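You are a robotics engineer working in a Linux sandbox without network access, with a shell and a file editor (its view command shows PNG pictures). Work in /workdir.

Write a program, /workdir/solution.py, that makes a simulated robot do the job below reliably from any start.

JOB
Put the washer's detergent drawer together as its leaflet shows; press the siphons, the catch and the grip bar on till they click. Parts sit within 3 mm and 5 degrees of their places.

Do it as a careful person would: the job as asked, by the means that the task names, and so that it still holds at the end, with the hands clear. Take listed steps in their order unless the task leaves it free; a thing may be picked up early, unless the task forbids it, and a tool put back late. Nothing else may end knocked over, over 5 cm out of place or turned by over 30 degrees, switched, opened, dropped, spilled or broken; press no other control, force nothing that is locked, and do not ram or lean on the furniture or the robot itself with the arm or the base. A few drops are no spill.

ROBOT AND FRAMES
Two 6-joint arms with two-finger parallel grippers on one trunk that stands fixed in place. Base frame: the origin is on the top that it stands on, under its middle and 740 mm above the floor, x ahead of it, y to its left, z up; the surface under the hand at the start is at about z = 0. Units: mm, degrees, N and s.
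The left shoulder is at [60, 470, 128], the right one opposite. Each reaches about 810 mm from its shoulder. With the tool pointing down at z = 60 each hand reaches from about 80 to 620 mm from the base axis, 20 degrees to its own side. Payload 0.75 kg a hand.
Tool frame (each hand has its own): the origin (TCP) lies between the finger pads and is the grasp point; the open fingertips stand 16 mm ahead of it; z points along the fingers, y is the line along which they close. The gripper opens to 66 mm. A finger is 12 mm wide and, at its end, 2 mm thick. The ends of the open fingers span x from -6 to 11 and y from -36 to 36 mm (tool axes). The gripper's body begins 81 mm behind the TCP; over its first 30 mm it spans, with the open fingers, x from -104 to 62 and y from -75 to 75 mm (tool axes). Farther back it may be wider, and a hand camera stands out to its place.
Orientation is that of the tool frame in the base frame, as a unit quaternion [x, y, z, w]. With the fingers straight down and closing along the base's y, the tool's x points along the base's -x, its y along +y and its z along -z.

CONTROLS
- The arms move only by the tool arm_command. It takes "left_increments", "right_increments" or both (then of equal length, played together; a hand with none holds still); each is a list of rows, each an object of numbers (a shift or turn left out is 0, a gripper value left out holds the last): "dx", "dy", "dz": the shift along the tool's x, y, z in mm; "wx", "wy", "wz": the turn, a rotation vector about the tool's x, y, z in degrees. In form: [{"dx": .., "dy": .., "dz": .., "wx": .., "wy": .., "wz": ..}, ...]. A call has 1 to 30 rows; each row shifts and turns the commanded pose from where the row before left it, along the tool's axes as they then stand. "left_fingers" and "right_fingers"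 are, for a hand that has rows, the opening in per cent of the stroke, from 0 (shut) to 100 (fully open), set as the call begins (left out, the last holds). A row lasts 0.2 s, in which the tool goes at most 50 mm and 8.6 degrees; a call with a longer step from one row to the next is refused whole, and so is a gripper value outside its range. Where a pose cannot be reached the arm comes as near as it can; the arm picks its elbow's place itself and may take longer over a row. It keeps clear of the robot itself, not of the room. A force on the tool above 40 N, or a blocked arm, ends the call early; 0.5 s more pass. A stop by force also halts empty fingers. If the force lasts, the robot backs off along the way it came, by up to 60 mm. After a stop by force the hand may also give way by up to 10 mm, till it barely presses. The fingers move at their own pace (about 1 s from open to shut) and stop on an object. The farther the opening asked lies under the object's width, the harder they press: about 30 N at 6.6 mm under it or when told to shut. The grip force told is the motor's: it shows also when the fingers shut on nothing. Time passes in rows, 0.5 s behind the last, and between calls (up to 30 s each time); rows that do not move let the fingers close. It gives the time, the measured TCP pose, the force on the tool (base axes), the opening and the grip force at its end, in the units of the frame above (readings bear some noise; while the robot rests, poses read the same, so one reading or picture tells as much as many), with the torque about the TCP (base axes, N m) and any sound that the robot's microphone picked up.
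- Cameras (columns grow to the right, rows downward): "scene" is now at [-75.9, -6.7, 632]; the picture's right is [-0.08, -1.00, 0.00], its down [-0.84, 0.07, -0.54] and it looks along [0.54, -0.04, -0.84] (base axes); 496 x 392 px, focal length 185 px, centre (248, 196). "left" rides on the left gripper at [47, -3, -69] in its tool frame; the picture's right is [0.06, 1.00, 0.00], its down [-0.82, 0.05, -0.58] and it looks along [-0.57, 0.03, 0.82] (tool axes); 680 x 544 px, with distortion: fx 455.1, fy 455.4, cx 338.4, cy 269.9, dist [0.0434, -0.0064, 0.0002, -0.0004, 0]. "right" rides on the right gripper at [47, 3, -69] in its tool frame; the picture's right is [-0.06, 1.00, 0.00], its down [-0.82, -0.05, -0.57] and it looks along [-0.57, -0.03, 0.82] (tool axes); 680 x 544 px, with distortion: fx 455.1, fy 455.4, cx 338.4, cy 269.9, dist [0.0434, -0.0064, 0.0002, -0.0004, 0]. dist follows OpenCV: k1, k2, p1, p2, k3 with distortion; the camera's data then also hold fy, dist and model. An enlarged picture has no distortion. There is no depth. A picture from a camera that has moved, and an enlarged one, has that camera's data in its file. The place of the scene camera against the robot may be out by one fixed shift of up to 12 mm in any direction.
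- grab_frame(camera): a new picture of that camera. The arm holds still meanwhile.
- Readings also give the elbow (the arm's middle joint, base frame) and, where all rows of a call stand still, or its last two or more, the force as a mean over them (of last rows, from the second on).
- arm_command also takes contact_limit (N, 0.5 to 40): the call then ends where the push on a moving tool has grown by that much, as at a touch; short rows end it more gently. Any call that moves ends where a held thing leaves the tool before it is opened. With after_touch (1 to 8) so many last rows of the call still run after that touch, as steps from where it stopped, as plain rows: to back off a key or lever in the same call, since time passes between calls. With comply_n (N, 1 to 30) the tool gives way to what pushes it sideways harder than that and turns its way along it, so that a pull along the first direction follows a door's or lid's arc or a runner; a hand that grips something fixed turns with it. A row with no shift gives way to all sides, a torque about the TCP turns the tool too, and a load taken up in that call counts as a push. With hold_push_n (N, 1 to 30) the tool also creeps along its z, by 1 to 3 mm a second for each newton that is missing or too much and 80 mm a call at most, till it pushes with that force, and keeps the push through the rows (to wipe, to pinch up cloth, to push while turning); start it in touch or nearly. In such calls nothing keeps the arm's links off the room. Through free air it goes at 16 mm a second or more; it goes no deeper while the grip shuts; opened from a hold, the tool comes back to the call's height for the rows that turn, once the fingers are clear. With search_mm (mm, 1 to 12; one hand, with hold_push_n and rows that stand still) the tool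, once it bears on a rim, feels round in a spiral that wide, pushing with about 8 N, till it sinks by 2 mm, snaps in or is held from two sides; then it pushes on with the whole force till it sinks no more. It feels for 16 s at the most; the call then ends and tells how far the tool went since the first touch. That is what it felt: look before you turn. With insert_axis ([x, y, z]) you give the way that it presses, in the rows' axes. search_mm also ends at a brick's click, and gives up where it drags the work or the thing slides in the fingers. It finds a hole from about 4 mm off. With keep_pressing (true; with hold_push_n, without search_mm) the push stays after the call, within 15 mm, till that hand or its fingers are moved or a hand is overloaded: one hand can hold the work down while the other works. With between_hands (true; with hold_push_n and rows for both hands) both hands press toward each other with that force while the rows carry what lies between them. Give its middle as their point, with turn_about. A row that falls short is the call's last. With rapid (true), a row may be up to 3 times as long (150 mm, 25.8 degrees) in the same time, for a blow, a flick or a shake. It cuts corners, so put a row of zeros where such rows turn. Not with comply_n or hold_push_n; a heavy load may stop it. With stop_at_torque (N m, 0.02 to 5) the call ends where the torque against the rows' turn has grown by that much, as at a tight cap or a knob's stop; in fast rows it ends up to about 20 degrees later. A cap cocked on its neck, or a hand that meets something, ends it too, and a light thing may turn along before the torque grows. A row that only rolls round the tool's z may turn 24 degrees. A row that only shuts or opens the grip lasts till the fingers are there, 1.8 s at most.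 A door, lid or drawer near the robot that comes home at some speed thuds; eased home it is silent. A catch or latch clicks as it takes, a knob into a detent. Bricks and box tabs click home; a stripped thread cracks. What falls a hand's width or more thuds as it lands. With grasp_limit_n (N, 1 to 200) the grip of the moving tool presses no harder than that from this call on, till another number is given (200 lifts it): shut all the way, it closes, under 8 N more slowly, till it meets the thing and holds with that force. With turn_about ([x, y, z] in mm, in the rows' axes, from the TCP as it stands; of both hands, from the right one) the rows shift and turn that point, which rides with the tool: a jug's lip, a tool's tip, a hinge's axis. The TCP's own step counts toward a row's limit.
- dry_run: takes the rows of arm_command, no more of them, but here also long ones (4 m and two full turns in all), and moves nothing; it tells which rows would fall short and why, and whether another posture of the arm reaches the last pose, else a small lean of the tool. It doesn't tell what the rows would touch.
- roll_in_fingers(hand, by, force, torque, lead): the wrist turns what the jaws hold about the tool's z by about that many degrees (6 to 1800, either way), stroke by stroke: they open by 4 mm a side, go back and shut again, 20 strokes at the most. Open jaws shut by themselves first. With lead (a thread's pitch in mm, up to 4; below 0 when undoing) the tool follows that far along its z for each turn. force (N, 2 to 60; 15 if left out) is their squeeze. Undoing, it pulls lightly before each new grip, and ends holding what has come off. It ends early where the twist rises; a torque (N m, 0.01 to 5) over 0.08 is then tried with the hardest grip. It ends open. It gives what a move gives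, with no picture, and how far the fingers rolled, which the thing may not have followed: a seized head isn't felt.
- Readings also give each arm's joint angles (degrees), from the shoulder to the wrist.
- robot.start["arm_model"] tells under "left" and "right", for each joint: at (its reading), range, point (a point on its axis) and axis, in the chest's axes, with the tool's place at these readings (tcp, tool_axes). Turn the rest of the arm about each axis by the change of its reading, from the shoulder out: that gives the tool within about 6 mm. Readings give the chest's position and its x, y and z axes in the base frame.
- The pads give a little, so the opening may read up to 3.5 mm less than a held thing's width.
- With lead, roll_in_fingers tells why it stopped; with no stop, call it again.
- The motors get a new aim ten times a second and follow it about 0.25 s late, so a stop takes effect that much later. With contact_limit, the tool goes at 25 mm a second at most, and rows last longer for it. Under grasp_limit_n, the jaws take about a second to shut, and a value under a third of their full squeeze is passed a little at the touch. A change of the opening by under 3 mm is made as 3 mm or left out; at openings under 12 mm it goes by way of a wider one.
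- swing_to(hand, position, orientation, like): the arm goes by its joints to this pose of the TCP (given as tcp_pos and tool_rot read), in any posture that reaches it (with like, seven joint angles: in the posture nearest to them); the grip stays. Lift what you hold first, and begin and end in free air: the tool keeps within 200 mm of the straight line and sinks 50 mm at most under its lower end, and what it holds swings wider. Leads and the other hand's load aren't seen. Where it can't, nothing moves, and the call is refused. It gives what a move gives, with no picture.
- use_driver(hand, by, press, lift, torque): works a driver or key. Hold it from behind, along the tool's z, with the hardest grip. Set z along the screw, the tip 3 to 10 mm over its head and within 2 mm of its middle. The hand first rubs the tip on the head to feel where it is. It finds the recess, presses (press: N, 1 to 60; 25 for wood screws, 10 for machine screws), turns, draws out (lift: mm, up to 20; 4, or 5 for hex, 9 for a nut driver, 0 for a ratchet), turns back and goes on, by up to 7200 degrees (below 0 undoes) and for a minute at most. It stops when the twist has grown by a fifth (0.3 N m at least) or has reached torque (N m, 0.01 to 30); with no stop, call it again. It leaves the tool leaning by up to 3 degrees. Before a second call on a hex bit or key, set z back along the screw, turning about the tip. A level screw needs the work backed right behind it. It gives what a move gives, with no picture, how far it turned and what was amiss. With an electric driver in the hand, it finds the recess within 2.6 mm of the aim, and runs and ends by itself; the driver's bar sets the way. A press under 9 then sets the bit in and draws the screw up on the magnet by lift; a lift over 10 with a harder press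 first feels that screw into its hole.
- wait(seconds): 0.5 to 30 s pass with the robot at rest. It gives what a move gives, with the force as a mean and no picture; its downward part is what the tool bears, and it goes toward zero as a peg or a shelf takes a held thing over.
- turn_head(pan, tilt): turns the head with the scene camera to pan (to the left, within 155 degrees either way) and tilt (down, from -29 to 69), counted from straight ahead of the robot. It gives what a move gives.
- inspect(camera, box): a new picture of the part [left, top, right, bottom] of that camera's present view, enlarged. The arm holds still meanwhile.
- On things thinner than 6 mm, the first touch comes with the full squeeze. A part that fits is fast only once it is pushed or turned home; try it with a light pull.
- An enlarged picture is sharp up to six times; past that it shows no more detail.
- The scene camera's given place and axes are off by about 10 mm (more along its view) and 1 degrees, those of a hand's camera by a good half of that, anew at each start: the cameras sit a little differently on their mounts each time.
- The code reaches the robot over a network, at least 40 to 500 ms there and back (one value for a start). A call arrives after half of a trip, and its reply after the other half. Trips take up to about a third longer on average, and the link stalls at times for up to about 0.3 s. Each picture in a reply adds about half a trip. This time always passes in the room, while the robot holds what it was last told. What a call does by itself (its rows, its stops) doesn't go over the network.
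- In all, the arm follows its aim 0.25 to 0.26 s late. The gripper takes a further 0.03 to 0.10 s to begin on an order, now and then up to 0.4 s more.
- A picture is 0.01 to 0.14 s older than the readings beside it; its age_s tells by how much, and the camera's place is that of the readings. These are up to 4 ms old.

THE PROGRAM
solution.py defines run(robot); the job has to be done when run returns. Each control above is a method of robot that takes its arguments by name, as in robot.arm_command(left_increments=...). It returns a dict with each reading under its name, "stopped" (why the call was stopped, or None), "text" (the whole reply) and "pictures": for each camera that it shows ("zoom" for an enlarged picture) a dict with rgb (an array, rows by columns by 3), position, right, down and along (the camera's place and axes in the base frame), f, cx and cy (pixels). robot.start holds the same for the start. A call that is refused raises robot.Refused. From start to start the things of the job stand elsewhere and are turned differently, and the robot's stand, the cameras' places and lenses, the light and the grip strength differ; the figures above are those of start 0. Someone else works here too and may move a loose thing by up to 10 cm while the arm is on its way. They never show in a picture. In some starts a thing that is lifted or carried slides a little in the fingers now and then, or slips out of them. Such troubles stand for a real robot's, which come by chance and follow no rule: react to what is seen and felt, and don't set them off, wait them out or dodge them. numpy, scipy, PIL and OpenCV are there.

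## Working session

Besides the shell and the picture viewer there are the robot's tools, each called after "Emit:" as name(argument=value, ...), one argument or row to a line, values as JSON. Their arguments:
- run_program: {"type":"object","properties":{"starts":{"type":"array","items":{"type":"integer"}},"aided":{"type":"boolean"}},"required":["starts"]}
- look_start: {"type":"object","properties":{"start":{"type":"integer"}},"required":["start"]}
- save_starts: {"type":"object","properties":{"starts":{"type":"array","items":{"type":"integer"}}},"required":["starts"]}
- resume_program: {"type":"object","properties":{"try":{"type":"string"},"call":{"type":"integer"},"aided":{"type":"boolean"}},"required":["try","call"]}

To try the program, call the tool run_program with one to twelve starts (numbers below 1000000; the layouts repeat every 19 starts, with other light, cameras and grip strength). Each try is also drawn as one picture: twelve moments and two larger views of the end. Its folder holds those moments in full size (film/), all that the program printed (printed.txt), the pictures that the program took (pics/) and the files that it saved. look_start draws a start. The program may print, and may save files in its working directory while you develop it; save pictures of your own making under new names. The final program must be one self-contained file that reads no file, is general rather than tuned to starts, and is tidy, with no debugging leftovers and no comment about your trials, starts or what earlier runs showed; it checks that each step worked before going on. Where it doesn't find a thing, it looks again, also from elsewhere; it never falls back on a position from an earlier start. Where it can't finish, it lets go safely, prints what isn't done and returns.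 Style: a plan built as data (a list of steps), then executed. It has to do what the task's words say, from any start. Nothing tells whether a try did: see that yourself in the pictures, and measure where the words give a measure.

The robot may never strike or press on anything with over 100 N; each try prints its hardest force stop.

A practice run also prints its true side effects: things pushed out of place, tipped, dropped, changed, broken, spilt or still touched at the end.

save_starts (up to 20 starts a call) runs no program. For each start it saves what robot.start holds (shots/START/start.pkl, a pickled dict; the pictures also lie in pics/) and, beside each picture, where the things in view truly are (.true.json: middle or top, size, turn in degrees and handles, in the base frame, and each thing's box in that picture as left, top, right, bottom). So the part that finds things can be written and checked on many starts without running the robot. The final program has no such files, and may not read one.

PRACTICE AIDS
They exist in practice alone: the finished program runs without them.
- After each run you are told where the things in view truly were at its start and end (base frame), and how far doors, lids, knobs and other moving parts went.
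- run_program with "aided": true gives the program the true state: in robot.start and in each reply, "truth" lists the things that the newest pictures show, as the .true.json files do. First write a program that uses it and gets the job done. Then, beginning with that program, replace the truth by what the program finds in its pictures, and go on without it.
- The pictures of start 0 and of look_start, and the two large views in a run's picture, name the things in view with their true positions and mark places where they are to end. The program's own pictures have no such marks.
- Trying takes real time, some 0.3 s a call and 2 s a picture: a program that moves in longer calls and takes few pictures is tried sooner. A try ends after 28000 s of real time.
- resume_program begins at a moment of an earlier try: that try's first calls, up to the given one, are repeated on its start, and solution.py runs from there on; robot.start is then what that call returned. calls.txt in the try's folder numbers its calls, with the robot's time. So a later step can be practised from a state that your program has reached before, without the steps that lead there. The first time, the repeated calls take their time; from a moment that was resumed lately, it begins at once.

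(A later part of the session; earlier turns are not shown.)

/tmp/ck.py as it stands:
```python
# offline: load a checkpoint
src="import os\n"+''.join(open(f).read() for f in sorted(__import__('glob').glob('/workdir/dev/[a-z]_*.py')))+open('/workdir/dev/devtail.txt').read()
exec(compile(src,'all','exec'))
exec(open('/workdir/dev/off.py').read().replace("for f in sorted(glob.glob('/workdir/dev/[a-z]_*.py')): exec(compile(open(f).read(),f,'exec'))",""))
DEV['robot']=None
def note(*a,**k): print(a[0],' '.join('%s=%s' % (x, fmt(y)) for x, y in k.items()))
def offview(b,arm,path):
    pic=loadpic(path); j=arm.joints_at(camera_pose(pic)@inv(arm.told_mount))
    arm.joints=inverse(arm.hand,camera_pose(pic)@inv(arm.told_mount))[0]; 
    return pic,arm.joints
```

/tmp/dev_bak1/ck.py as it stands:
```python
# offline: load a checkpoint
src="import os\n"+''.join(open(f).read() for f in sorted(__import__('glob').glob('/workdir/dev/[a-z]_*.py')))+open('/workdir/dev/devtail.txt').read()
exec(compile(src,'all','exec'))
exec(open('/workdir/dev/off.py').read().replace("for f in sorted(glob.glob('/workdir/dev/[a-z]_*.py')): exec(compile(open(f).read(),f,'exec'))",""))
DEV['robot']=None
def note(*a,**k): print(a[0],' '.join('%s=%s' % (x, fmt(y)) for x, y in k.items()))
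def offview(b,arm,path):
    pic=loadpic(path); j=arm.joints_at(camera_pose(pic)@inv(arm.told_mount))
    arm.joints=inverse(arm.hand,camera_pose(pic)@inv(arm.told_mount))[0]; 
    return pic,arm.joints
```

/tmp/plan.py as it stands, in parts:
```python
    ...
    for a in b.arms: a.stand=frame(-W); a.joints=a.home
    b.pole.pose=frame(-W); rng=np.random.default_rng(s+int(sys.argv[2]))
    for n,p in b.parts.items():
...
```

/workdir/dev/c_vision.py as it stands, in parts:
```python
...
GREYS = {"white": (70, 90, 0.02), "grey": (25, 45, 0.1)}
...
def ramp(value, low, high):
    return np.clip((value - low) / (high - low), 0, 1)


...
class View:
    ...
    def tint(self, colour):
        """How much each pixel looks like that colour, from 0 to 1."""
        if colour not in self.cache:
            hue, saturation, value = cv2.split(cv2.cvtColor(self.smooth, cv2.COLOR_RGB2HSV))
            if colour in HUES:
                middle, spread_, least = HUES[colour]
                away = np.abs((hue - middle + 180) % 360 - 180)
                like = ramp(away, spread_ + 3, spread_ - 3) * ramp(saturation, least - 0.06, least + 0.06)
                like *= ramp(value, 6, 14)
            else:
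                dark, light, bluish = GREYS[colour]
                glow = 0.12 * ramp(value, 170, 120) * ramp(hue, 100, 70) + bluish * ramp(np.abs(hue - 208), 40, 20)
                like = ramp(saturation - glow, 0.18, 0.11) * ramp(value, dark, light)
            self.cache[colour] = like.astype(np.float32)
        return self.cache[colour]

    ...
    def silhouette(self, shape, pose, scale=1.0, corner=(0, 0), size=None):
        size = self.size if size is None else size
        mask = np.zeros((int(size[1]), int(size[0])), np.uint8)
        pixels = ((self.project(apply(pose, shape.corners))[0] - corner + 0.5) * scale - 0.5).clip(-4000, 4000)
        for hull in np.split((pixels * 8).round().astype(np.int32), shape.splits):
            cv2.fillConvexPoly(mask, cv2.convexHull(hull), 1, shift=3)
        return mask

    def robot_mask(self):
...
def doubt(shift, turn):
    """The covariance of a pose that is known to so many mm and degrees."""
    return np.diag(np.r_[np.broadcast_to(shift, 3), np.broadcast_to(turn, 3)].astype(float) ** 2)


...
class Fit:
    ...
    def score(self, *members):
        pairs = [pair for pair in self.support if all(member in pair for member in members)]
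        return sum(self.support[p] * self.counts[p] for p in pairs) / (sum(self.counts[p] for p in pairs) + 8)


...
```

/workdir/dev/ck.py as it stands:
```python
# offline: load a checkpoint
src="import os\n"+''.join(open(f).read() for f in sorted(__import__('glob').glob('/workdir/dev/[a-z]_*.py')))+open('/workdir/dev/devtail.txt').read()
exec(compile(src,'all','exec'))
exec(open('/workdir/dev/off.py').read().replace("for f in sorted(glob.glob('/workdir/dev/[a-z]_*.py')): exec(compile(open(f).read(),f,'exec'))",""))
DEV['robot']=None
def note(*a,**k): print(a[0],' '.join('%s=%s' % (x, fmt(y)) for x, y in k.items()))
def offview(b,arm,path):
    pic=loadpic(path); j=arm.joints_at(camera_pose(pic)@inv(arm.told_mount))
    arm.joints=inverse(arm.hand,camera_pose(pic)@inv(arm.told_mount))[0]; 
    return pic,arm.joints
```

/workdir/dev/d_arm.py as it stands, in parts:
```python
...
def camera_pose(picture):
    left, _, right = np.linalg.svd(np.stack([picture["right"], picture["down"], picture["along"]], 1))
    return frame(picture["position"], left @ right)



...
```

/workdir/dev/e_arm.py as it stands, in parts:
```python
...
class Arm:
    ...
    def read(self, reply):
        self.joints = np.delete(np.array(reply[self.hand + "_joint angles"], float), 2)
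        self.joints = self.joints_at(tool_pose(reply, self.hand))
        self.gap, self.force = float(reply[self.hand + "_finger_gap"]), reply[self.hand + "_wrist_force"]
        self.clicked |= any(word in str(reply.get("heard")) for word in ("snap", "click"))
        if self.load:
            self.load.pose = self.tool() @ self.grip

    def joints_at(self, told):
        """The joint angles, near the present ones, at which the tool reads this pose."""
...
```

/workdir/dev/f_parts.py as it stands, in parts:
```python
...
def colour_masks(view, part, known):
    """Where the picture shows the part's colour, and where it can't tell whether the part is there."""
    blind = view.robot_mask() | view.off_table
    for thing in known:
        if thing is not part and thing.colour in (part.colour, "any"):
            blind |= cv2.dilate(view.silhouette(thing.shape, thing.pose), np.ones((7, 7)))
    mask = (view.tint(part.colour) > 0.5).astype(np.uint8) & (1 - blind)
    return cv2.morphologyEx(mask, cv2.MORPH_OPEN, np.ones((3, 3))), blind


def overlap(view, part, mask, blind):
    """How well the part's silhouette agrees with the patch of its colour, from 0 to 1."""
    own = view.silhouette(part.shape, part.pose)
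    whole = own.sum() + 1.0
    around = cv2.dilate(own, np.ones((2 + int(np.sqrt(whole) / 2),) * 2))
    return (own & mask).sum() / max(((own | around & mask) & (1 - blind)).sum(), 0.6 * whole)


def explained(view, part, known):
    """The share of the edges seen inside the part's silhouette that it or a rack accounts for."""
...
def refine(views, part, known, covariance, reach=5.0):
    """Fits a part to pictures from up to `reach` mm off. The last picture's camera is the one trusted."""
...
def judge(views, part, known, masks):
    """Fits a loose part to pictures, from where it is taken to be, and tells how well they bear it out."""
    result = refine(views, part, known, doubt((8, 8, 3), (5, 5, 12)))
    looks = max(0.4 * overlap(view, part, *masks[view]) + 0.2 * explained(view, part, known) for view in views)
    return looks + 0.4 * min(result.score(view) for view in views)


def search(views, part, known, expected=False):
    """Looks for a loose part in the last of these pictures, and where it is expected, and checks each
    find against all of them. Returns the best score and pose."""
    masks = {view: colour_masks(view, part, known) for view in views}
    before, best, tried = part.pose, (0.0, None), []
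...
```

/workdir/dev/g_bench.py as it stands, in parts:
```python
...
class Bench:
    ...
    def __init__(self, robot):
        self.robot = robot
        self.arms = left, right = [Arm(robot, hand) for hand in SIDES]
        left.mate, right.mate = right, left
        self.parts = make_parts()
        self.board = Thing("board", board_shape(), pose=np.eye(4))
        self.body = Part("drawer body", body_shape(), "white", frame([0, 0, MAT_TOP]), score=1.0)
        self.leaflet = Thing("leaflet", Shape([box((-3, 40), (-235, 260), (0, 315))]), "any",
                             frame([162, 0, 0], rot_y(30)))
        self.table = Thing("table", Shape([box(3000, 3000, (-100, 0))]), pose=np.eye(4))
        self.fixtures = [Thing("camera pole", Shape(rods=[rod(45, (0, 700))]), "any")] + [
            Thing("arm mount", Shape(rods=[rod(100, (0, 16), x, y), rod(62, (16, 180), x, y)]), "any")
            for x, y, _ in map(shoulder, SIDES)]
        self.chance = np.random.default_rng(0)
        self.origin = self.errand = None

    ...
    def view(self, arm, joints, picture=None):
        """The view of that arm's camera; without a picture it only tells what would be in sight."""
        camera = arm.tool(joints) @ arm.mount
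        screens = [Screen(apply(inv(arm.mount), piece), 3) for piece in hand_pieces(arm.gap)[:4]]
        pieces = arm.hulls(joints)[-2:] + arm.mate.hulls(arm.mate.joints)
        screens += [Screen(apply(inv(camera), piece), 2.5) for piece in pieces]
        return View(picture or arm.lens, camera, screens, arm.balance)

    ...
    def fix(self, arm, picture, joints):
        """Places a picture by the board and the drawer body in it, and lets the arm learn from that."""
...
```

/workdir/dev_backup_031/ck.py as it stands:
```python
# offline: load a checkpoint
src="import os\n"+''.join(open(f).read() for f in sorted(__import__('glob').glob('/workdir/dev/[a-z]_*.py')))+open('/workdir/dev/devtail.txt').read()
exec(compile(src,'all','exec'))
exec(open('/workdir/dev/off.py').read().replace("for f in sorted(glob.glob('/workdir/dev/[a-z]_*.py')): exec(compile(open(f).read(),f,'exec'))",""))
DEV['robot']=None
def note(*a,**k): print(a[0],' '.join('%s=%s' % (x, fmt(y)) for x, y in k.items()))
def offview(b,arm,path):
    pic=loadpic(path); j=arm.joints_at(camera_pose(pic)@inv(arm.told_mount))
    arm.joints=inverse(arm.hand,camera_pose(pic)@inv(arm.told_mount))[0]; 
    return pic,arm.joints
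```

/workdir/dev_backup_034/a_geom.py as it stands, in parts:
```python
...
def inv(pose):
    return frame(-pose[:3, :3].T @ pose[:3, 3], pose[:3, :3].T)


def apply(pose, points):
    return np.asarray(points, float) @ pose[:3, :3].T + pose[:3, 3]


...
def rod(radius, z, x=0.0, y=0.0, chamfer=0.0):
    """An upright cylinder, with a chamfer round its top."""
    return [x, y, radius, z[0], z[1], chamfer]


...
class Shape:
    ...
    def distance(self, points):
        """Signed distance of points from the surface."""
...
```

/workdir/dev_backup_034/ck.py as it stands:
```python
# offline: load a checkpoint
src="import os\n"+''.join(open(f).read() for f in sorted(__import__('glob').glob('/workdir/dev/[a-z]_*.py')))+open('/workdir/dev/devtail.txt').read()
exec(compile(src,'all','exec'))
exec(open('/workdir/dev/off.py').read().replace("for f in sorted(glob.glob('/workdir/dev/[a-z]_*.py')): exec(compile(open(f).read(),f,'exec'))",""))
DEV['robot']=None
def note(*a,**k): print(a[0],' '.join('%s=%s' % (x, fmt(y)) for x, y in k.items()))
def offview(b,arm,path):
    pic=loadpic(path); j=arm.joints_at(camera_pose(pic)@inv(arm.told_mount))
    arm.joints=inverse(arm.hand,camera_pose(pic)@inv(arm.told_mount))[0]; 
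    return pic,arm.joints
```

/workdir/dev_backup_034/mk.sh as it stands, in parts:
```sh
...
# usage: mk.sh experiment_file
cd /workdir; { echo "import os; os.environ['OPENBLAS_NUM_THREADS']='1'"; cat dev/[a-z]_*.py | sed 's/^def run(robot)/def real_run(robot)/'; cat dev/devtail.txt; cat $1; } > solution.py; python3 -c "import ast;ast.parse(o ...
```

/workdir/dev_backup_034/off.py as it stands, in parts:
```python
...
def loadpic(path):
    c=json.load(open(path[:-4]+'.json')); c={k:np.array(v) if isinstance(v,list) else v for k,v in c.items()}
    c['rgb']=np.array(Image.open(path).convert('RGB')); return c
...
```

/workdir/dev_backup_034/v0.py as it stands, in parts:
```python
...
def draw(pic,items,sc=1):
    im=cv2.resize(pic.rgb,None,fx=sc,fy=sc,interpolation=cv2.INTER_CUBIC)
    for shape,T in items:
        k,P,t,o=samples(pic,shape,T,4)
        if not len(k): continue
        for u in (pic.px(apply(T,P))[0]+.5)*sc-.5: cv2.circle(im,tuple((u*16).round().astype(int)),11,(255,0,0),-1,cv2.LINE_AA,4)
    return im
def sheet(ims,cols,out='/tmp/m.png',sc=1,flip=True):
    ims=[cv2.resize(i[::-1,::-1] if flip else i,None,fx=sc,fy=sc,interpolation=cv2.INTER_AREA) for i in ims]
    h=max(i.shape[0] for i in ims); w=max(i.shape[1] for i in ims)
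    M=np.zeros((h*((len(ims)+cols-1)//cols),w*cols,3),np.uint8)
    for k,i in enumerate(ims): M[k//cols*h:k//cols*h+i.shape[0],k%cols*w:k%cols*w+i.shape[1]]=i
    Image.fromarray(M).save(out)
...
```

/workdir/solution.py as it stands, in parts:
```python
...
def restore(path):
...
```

```bash
cd /workdir; sed -i 's/b.pole.pose=frame(-W);/b.set_stand(-W);/' dev/plan_test.txt; cp dev/plan_test.txt /tmp/plan.py; cat > /tmp/t.py <<'E'
exec(open('/workdir/dev/ck.py').read())
b=restore('/workdir/runs/034_start34/ck_liquid_flap.pkl'); arm=b.arms[0]; b.arms[1].joints=b.arms[1].home
ims=[]
for n in (137,141,142,145):
    try: pic,j=offview(b,arm,'/workdir/runs/034_start34/pics/%03d_zoom.png'%n)
    except Exception as e: print(e); continue
    v=b.fix(arm,pic,j); p=b.parts['short divider']
    if n==137:
        print(search([v],p,b.things,True)[0], search([v],p,b.things,False))
    im=draw(v,b.fixtures+[b.board]); im[v.robot_mask()>0]//=2; ims.append(im)
sheet(ims,2)
E
python3 /tmp/t.py; (timeout 550 python3 /tmp/plan.py "range(0,19)" 0 | cut -c1-330)
```

```text
fix score=0.21 off=[-2.69 0.12 -1.32 -0.07 -0.14 0.17]
0.3360534522301197 (np.float64(0.3360534522301197), array([[ -0.17,   0.  ,  -0.98,  -2.03],
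       [ -0.98,  -0.  ,   0.17, -63.35],
       [  0.  ,   1.  ,   0.  ,  12.5 ],
       [  0.  ,   0.  ,   0.  ,   1.  ]]))
fix score=0.17 off=[1.70 -0.07 -0.25 0.01 0.35 -0.02]
fix score=0.18 off=[-0.17 -1.48 0.90 0.41 0.51 0.69]
fix score=0.14 off=[0.86 0.46 2.55 0.43 0.01 -0.37]
0 lodi l3:30/30(0,0) | lifl l3:10/10(0,0) | shdi l3:40/40(0,0) | socu r3:40/40(0,0) | blcu r3:30/30(0,0) | sosi r16:30/50(0,1) | blsi r16:50/30(0,0) | reca r32:10/10(0,0) r32:50/40(1,0) 4s | frpa l14:10/10(0,0) | grba l16:10/10(0,0)
1 lodi l3:30/30(0,0) | lifl l3:10/10(0,0) | shdi l3:40/40(0,0) | socu r3:49/50(0,0) | blcu r3:30/30(0,0) | sosi r16:32/50(0,1) | blsi r16:54/50(1,2) | reca r32:40/50(0,1) | frpa l14:0/0(0,0) | grba l16:20/30(0,0)
2 lodi l3:30/30(0,0) | lifl l3:10/10(0,0) | shdi l3:40/40(0,0) | socu r3:40/40(0,0) | blcu r3:30/30(0,0) | sosi r16:40/40(0,0) | blsi r16:50/30(0,0) | reca r32:30/60(0,0) r32:10/10(0,0) 3s | frpa l14:10/10(0,0) | grba l16:10/10(0,0)
3 lodi r3:20/20(0,0) | lifl l3:30/30(0,0) | shdi l3:60/60(0,0) | socu r3:30/30(0,0) | blcu r3:10/10(0,0) | sosi r16:10/20(1,0) r16:40/40(0,0) | blsi r16:51/30(0,0) | reca l32:57/40(2,0) r32:0/0(0,0) 3s | frpa l14:10/10(0,0) | grba l16:10/10(0,0)
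4 lodi l3:30/30(0,0) | lifl l3:10/10(0,0) | shdi l3:40/40(0,0) | socu r3:41/50(0,0) | blcu r3:30/30(0,0) | sosi r16:30/50(2,0) | blsi r16:20/20(0,0) r16:50/30(0,0) | reca r23:30/60(0,0) r32:50/40(1,0) 2s | frpa l14:0/0(0,0) | grba l16:10/10(0,0)
5 lodi l3:30/30(0,0) | lifl l3:10/10(0,0) | shdi l3:40/40(0,0) | socu r3:50/50(0,0) | blcu r3:18/30(0,0) | sosi r16:40/40(0,0) | blsi r16:51/30(0,0) | reca r32:50/40(1,0) | frpa l14:10/10(0,0) | grba l16:10/10(0,0)
6 lodi l3:30/30(0,0) | lifl l3:10/10(0,0) | shdi l3:40/40(0,0) | socu r3:50/50(0,0) | blcu r3:30/30(0,0) | sosi r16:30/50(0,1) | blsi r16:41/40(0,0) | reca r24:0/0(1,0) r32:50/40(1,0) 4s | frpa l14:0/0(0,0) | grba l16:10/10(0,0)
7 lodi l3:20/20(0,0) | lifl l3:0/0(0,0) | shdi l3:40/40(0,0) | socu r3:30/30(0,0) | blcu r3:20/20(0,0) | sosi r16:48/50(0,1) | blsi r16:40/40(0,0) | reca r32:50/40(1,0) | frpa l14:0/0(0,0) | grba l16:10/10(0,0)
8 lodi l3:20/20(0,0) | lifl l3:0/0(0,0) | shdi l3:40/40(0,0) | socu r3:30/30(0,0) | blcu r3:20/20(0,0) | sosi r16:41/40(0,0) | blsi r17:23/12(0,0) r16:50/30(0,0) | reca r32:50/40(1,0) | frpa l14:10/10(0,0) | grba l16:10/10(0,0)
9 lodi l3:30/30(0,0) | lifl l3:10/10(0,0) | shdi l3:40/40(0,0) | socu r3:50/50(0,0) | blcu r3:30/30(0,0) | sosi r16:40/40(0,0) | blsi r16:51/30(0,0) | reca r32:10/10(0,0) r32:50/40(1,0) 4s | frpa l14:10/10(0,0) | grba l16:10/10(0,0)
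10 lodi l3:30/30(0,0) | lifl l3:10/10(0,0) | shdi l3:40/40(0,0) | socu r3:45/50(0,0) | blcu r3:30/30(0,0) | sosi r16:40/40(0,0) | blsi r16:55/40(0,2) | reca l24:0/0(2,0) r32:50/40(1,0) 3s | frpa l14:10/10(0,0) | grba l16:10/10(0,0)
11 lodi l3:30/30(0,0) | lifl l3:10/10(0,0) | shdi l3:40/40(0,0) | socu r3:50/50(0,0) | blcu r3:30/30(0,0) | sosi r16:40/40(0,0) | blsi r16:0/0(0,0) r16:50/30(0,0) | reca r32:40/50(0,1) | frpa l14:10/10(0,0) | grba l16:10/10(0,0)
12 lodi l3:30/30(0,0) | lifl l3:10/10(0,0) | shdi l3:40/40(0,0) | socu r3:28/40(0,0) | blcu r3:30/30(0,0) | sosi r16:40/40(0,0) | blsi r16:51/30(0,0) | reca r24:0/0(1,0) r32:50/40(1,0) 3s | frpa l14:10/10(0,0) | grba l16:10/10(0,0)
13 lodi l3:30/30(0,0) | lifl l3:10/10(0,0) | shdi l3:40/40(0,0) | socu r3:30/30(0,0) | blcu r3:30/30(0,0) | sosi r16:41/40(1,0) | blsi r16:51/30(0,0) | reca l32:10/10(0,0) r32:50/40(1,0) 3s | frpa l14:10/10(0,0) | grba l16:10/10(0,0)
14 lodi l3:30/30(0,0) | lifl l3:10/10(0,0) | shdi l3:40/40(0,0) | socu r3:45/50(0,0) | blcu r3:30/30(0,0) | sosi r16:40/40(0,0) | blsi r16:43/50(0,2) | reca r32:10/10(0,0) r32:50/40(1,0) 4s | frpa l14:10/10(0,0) | grba l16:10/10(0,0)
[ 0.22  0.96 -0.19]
15 lodi l3:30/30(0,0) | lifl l3:10/10(0,0) | shdi l3:40/40(0,0) | socu r3:30/30(0,0) | blcu r3:30/30(0,0) | sosi r16:40/40(0,0) | blsi r16:44/50(1,2) | reca r32:40/50(3,0) | frpa l6:38/61(3,3) l14:10/10(0,0) 2s | grba l16:10/10(0,0)
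16 lodi r3:20/20(0,0) | lifl l3:30/30(0,0) | shdi l3:60/60(0,0) | socu r3:30/30(0,0) | blcu r3:10/10(0,0) | sosi r16:40/50(1,1) | blsi r16:40/50(0,2) | reca r32:10/10(0,0) r32:50/40(1,0) 4s | frpa l14:10/10(0,0) | grba l16:10/10(0,0)
17 lodi l3:30/30(0,0) | lifl l3:10/10(0,0) | shdi l3:40/40(0,0) | socu r3:40/40(0,0) | blcu r3:30/30(0,0) | sosi r16:40/40(0,0) | blsi r16:40/40(0,0) | reca r32:40/50(0,1) | frpa l14:10/10(0,0) | grba l16:10/10(0,0)
[1. 0. 0.]
18 lodi l3:30/30(0,0) | lifl l3:10/10(0,0) | shdi l3:40/40(0,0) | socu r3:23/30(0,0) | blcu r3:30/30(0,0) | sosi r16:40/40(0,0) | blsi r16:40/50(2,1) | reca r32:50/40(1,0) | frpa l9:0/0(0,0) l9:45/45(2,2) l14:10/10(0,0) 6s | grba l16:10/10(0,0)
```

View /tmp/m.png

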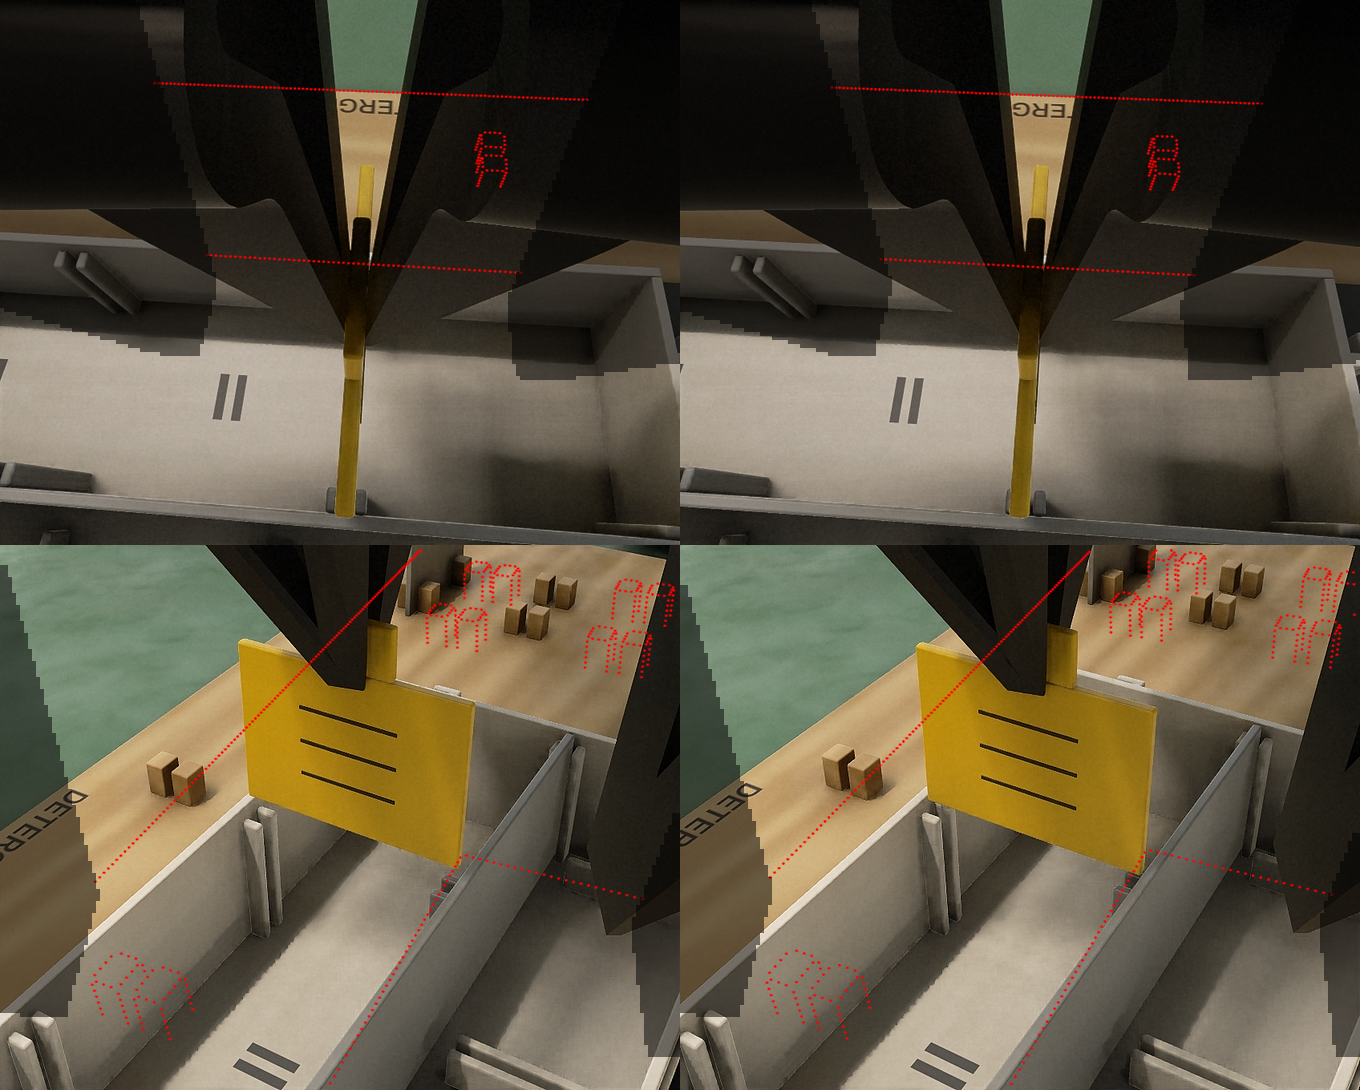

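```bash
cd /workdir; cat >> dev/ck.py <<'E'
def callpic(run,call):
    n=[int(l.split()[0]) for l in open(f'/workdir/runs/{run}/calls.txt') if 'inspect' in l]
    return sorted(glob.glob(f'/workdir/runs/{run}/pics/*_zoom.png'),key=lambda f:int(f.split('/')[-1].split('_')[0]))[n.index(call)]
def callview(b,run,call,fix=True):
    """sets both arms to where they were at that call, returns (arm, view)"""
    L=pickle.load(open(f'/workdir/runs/{run}/log.pkl','rb'))
    e=[x for x in L if x[0]==call][0]; arm=b.arms[e[2]['camera']=='right']
    r=[x for x in L if x[0]<call and 'left_tcp_pos' in x[3]][-1][3]
    for a in b.arms: a.read(r)
    pic=loadpic(callpic(run,call)); j=arm.joints_at(camera_pose(pic)@inv(arm.told_mount))
    return arm,(b.fix(arm,pic,j) if fix else b.view(arm,j,pic))
E
cat > /tmp/t.py <<'E'
exec(open('/workdir/dev/ck.py').read())
b=restore('/workdir/runs/034_start34/ck_liquid_flap.pkl')
ims=[]
for n in (136,139,420,465):
    arm,v=callview(b,'034_start34',n); p=b.parts['short divider']
    print(search([v],p,b.things,True)[0], search([v],p,b.things,False)[0])
    m=colour_masks(v,p,b.things); print(overlap(v,p,*m),explained(v,p,b.things))
    im=draw(v,b.fixtures+[b.board]); im[v.robot_mask()>0]//=2; im[m[0]>0,2]=255; ims.append(im)
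sheet(ims,2)
E
python3 /tmp/t.py
```

```text
fix score=0.87 off=[-0.23 0.10 -0.51 0.01 0.01 -0.03]
0.4748796360244881 0.0
0.30870052599810294 0.5599675406197459
fix score=0.82 off=[0.45 1.96 1.33 0.18 0.34 -0.17]
0.5428750847619319 0.42907391734524813
0.7622222222222222 0.4041667768088606
fix score=0.66 off=[0.75 -0.51 0.11 0.11 0.07 -0.18]
0.7761292171239522 0.7761292171239522
0.9169522805167414 0.4233621488368578
fix score=0.81 off=[-1.31 -1.27 0.26 0.10 -0.03 0.24]
0.6840416310690576 0.6867151253049889
0.889315419065899 0.3663559262155277
```

View /tmp/m.png

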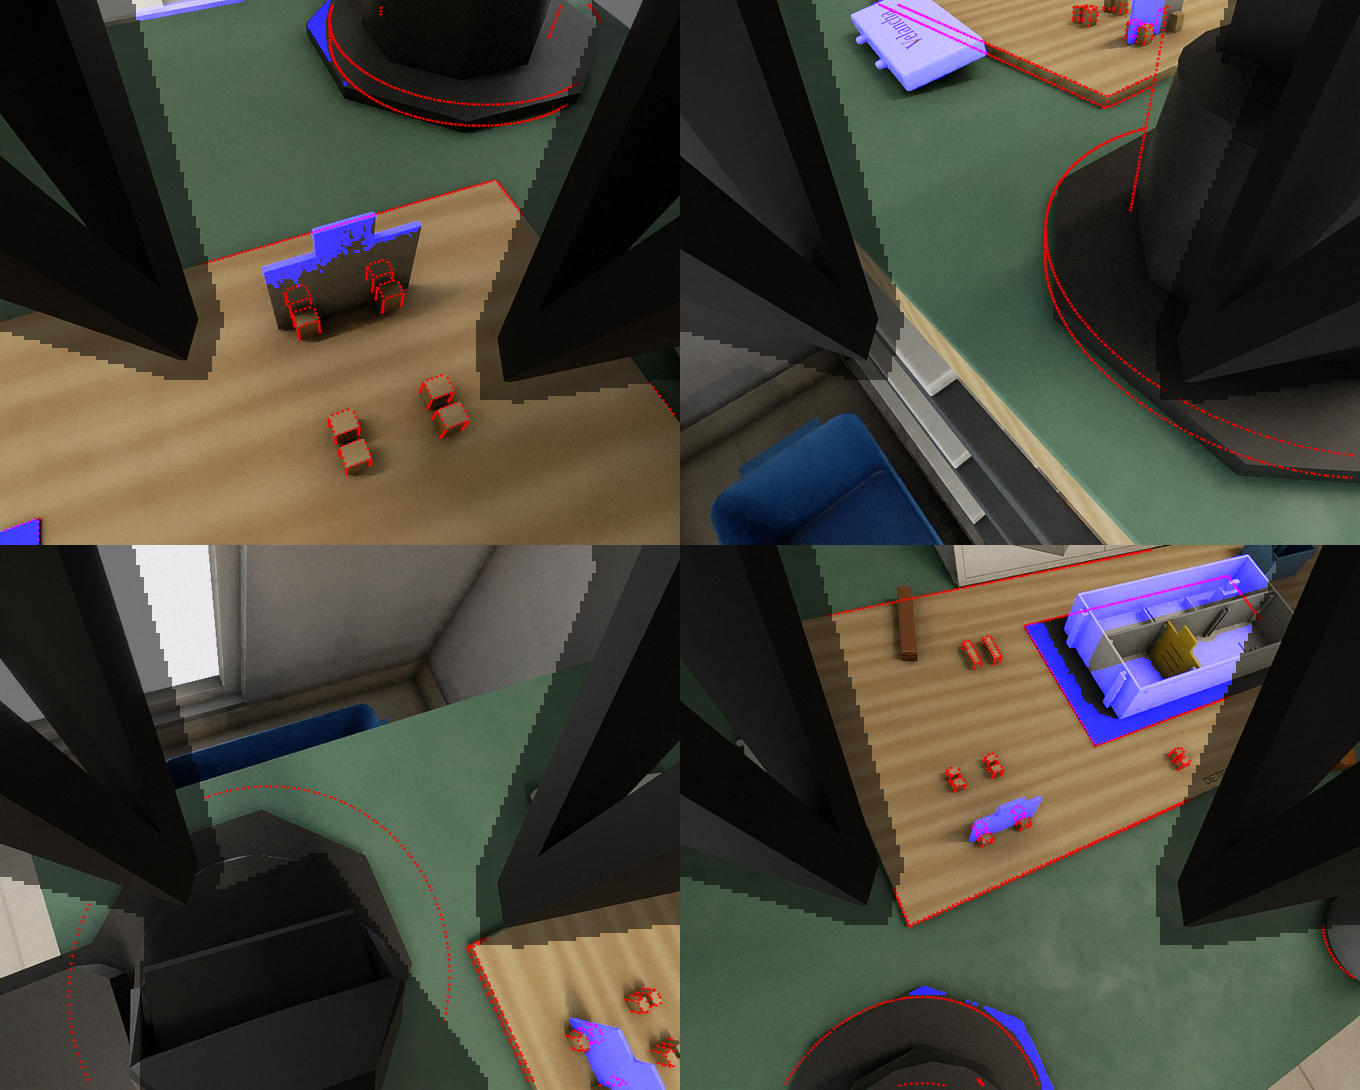

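```bash
cd /workdir; cat > /tmp/t.py <<'E'
exec(open('/workdir/dev/ck.py').read())
def note(*a,**k): pass
import re
for run in ('034_start34','034_start25','034_start27','034_start37','034_start22','034_start23'):
  for name,ck in (('short divider','liquid_flap'),('long divider','survey')):
    b=restore(f'/workdir/runs/{run}/ck_{ck}.pkl')
    txt=open(f'/workdir/runs/{run}/dev.txt').read().split('STEP '+name)[1].split('plan part')[0]
    for n in [int(x) for x in re.findall(r'\[(\d+) \d+s\] v\d+_locate',txt)][:1 if '34' in run[-2:] else 2]:
        arm,v=callview(b,run,n); p=b.parts[name]
        hsv=cv2.cvtColor(v.smooth,cv2.COLOR_RGB2HSV); own=v.silhouette(p.shape,p.pose)
        inner=cv2.erode(own,np.ones((7,7)))&(1-v.robot_mask()); outer=(cv2.dilate(own,np.ones((61,61)))-cv2.dilate(own,np.ones((7,7))))&(1-v.robot_mask())
        f=lambda m:' '.join('%d/%.2f/%d'%tuple(np.median(hsv[m>0][(hsv[m>0][:,2]>=lo)&(hsv[m>0][:,2]<=hi)],0)) for lo,hi in zip(np.percentile(hsv[m>0][:,2],[0,15,40,70]),np.percentile(hsv[m>0][:,2],[15,40,70,100])))
        print(run[-2:],name[:4],n,'in',f(inner),'| out',f(outer),'| ov %.2f ex %.2f'%(overlap(v,p,*colour_masks(v,p,b.things)),explained(v,p,b.things)),'%.2f'%search([v],p,b.things,True)[0])
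E
python3 /tmp/t.py
```

```text
34 shor 136 in 34/0.42/31 36/0.33/49 39/0.28/57 41/0.25/62 | out 35/0.58/53 145/0.26/92 35/0.37/120 36/0.35/142 | ov 0.31 ex 0.56 0.47
34 long 45 in 52/0.06/56 152/0.03/103 200/0.04/119 205/0.06/133 | out 188/0.07/65 38/0.42/119 36/0.38/158 36/0.35/199 | ov 0.67 ex 0.58 0.72
25 shor 149 in 32/0.33/32 33/0.29/53 34/0.26/63 36/0.23/70 | out 32/0.54/51 150/0.26/102 36/0.34/120 35/0.33/155 | ov 0.45 ex 0.57 0.57
25 shor 154 in 37/0.07/67 188/0.02/81 202/0.05/90 204/0.08/96 | out 36/0.49/80 37/0.45/99 36/0.40/122 36/0.37/139 | ov 0.87 ex 0.48 0.78
25 long 45 in 195/0.06/52 38/0.05/82 53/0.02/92 187/0.03/100 | out 203/0.08/43 36/0.39/116 35/0.38/131 36/0.35/147 | ov 0.70 ex 0.65 0.74
25 long 47 in 32/0.28/45 34/0.24/59 36/0.19/66 36/0.17/71 | out 34/0.53/48 147/0.24/103 35/0.33/127 35/0.32/149 | ov 0.75 ex 0.56 0.75
27 shor 147 in 33/0.27/40 36/0.20/61 36/0.15/69 36/0.13/73 | out 34/0.48/65 151/0.26/101 35/0.34/135 36/0.32/154 | ov 0.82 ex 0.54 0.78
27 shor 149 in 36/0.07/83 36/0.12/109 37/0.08/123 48/0.07/128 | out 36/0.42/81 35/0.34/126 35/0.34/149 37/0.31/163 | ov 0.87 ex 0.64 0.81
27 long 45 in 178/0.04/63 159/0.02/107 196/0.03/123 202/0.04/138 | out 206/0.15/67 36/0.38/113 35/0.37/150 36/0.34/189 | ov 0.67 ex 0.55 0.70
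27 long 47 in 34/0.23/94 33/0.19/108 34/0.19/116 212/0.07/147 | out 34/0.47/67 35/0.34/160 34/0.33/184 37/0.30/204 | ov 0.81 ex 0.78 0.85
37 shor 138 in 37/0.26/33 39/0.21/52 43/0.17/61 44/0.14/66 | out 35/0.50/57 152/0.28/98 36/0.33/122 36/0.33/148 | ov 0.80 ex 0.58 0.78
37 shor 140 in 68/0.12/87 38/0.11/109 41/0.06/123 51/0.06/128 | out 38/0.43/71 36/0.35/117 36/0.35/141 36/0.33/160 | ov 0.81 ex 0.43 0.84
37 long 45 in 201/0.11/56 40/0.04/92 60/0.02/104 198/0.02/114 | out 198/0.12/44 36/0.38/120 36/0.37/135 36/0.35/156 | ov 0.69 ex 0.62 0.74
37 long 47 in 37/0.23/46 40/0.19/61 40/0.14/69 39/0.12/73 | out 36/0.47/59 149/0.25/110 36/0.32/133 36/0.31/157 | ov 0.85 ex 0.56 0.79
22 shor 140 in 37/0.27/33 39/0.19/52 42/0.15/61 44/0.12/67 | out 36/0.50/55 154/0.30/99 37/0.35/125 37/0.33/148 | ov 0.80 ex 0.57 0.77
22 shor 142 in 199/0.12/81 49/0.07/103 105/0.02/117 197/0.06/124 | out 38/0.45/65 37/0.38/110 37/0.36/133 37/0.33/151 | ov 0.86 ex 0.53 0.83
22 long 44 in 173/0.06/52 198/0.07/95 203/0.10/111 204/0.11/123 | out 197/0.11/48 38/0.43/100 37/0.42/128 36/0.37/161 | ov 0.66 ex 0.51 0.67
22 long 46 in 35/0.25/46 35/0.21/65 36/0.19/75 38/0.18/83 | out 36/0.46/71 150/0.25/126 35/0.36/149 35/0.34/177 | ov 0.82 ex 0.51 0.77
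23 shor 153 in 36/0.30/43 38/0.19/59 39/0.15/65 40/0.13/68 | out 36/0.51/62 146/0.25/94 36/0.35/119 39/0.33/139 | ov 0.81 ex 0.57 0.79
23 shor 155 in 183/0.03/89 36/0.14/112 37/0.10/127 41/0.08/135 | out 37/0.41/84 35/0.36/120 37/0.35/140 40/0.32/152 | ov 0.92 ex 0.66 0.82
23 long 45 in 179/0.06/66 35/0.07/107 31/0.07/119 45/0.04/128 | out 192/0.08/54 36/0.37/128 36/0.37/146 40/0.33/161 | ov 0.67 ex 0.62 0.72
23 long 47 in 37/0.24/58 37/0.18/70 37/0.15/78 37/0.14/82 | out 37/0.46/73 144/0.23/117 37/0.31/139 40/0.29/159 | ov 0.85 ex 0.62 0.81
```

```bash
cd /workdir; cat > dev/sub.py <<'E'
def sub(f,a,b,n=1):
    f='/workdir/dev/'+f; s=open(f).read(); assert s.count(a)==n,(f,a,s.count(a)); open(f,'w').write(s.replace(a,b))
E
python3 - <<'E'
exec(open('/workdir/dev/sub.py').read())
sub('c_vision.py','''                glow = 0.12 * ramp(value, 170, 120) * ramp(hue, 100, 70) + bluish * ramp(np.abs(hue - 208), 40, 20)
''','''                woody = (0.12 * ramp(value, 170, 120) + 0.2 * ramp(value, 100, 35)) * ramp(hue, 100, 70)
                glow = woody + bluish * ramp(np.abs(hue - 208), 40, 20)
''')
sub('f_parts.py','''thing.colour in (part.colour, "any"):''','''thing.colour in ("any", *(GREYS if part.colour in GREYS else [part.colour])):''')
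sub('f_parts.py','''    """Fits a loose part to pictures, from where it is taken to be, and tells how well they bear it out."""
    result = refine(views, part, known, doubt((8, 8, 3), (5, 5, 12)))
    looks = max(0.4 * overlap(view, part, *masks[view]) + 0.2 * explained(view, part, known) for view in views)
    return looks + 0.4 * min(result.score(view) for view in views)
''','''    """Fits a loose part to pictures, from where it is taken to be, and tells how well they bear it out.
    In the drawer, which hides much of it, only its edges count."""
    result = refine(views, part, known, doubt((8, 8, 3), (5, 5, 12)))
    edges = min(result.score(view) for view in views)
    body = next(thing for thing in known if thing.name == "drawer body")
    if body.shape.bounds.distance(apply(inv(body.pose), [part.middle]))[0] < 30:
        return edges + 0.06
    looks = max(0.4 * overlap(view, part, *masks[view]) + 0.2 * explained(view, part, known) for view in views)
    return looks + 0.4 * edges
''')
sub('g_bench.py','rod(100, (0, 16), x, y)','rod(120, (0, 16), x, y)')
sub('devtail.txt','rod(100, (0, 16), x, y)','rod(120, (0, 16), x, y)')
E
python3 /tmp/t.py | cut -d'|' -f1,3 | awk '{print $1,$2,$3,$(NF-4),$(NF-3),$(NF-2),$(NF-1),$NF}'; cp dev/full.txt /tmp/full.txt; dev/mk.sh /tmp/full.txt
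```

```text
34 shor 136 ov 0.80 ex 0.56 0.79
34 long 45 ov 0.73 ex 0.58 0.74
25 shor 149 ov 0.82 ex 0.57 0.80
25 shor 154 ov 0.87 ex 0.48 0.79
25 long 45 ov 0.76 ex 0.65 0.77
25 long 47 ov 0.87 ex 0.56 0.81
27 shor 147 ov 0.87 ex 0.54 0.83
27 shor 149 ov 0.88 ex 0.64 0.82
27 long 45 ov 0.72 ex 0.55 0.73
27 long 47 ov 0.90 ex 0.78 0.88
37 shor 138 ov 0.83 ex 0.58 0.82
37 shor 140 ov 0.82 ex 0.43 0.84
37 long 45 ov 0.76 ex 0.62 0.77
37 long 47 ov 0.88 ex 0.56 0.81
22 shor 140 ov 0.83 ex 0.57 0.82
22 shor 142 ov 0.85 ex 0.53 0.83
22 long 44 ov 0.72 ex 0.51 0.70
22 long 46 ov 0.87 ex 0.51 0.77
23 shor 153 ov 0.87 ex 0.57 0.84
23 shor 155 ov 0.93 ex 0.66 0.83
23 long 45 ov 0.73 ex 0.62 0.75
23 long 47 ov 0.92 ex 0.62 0.84
```

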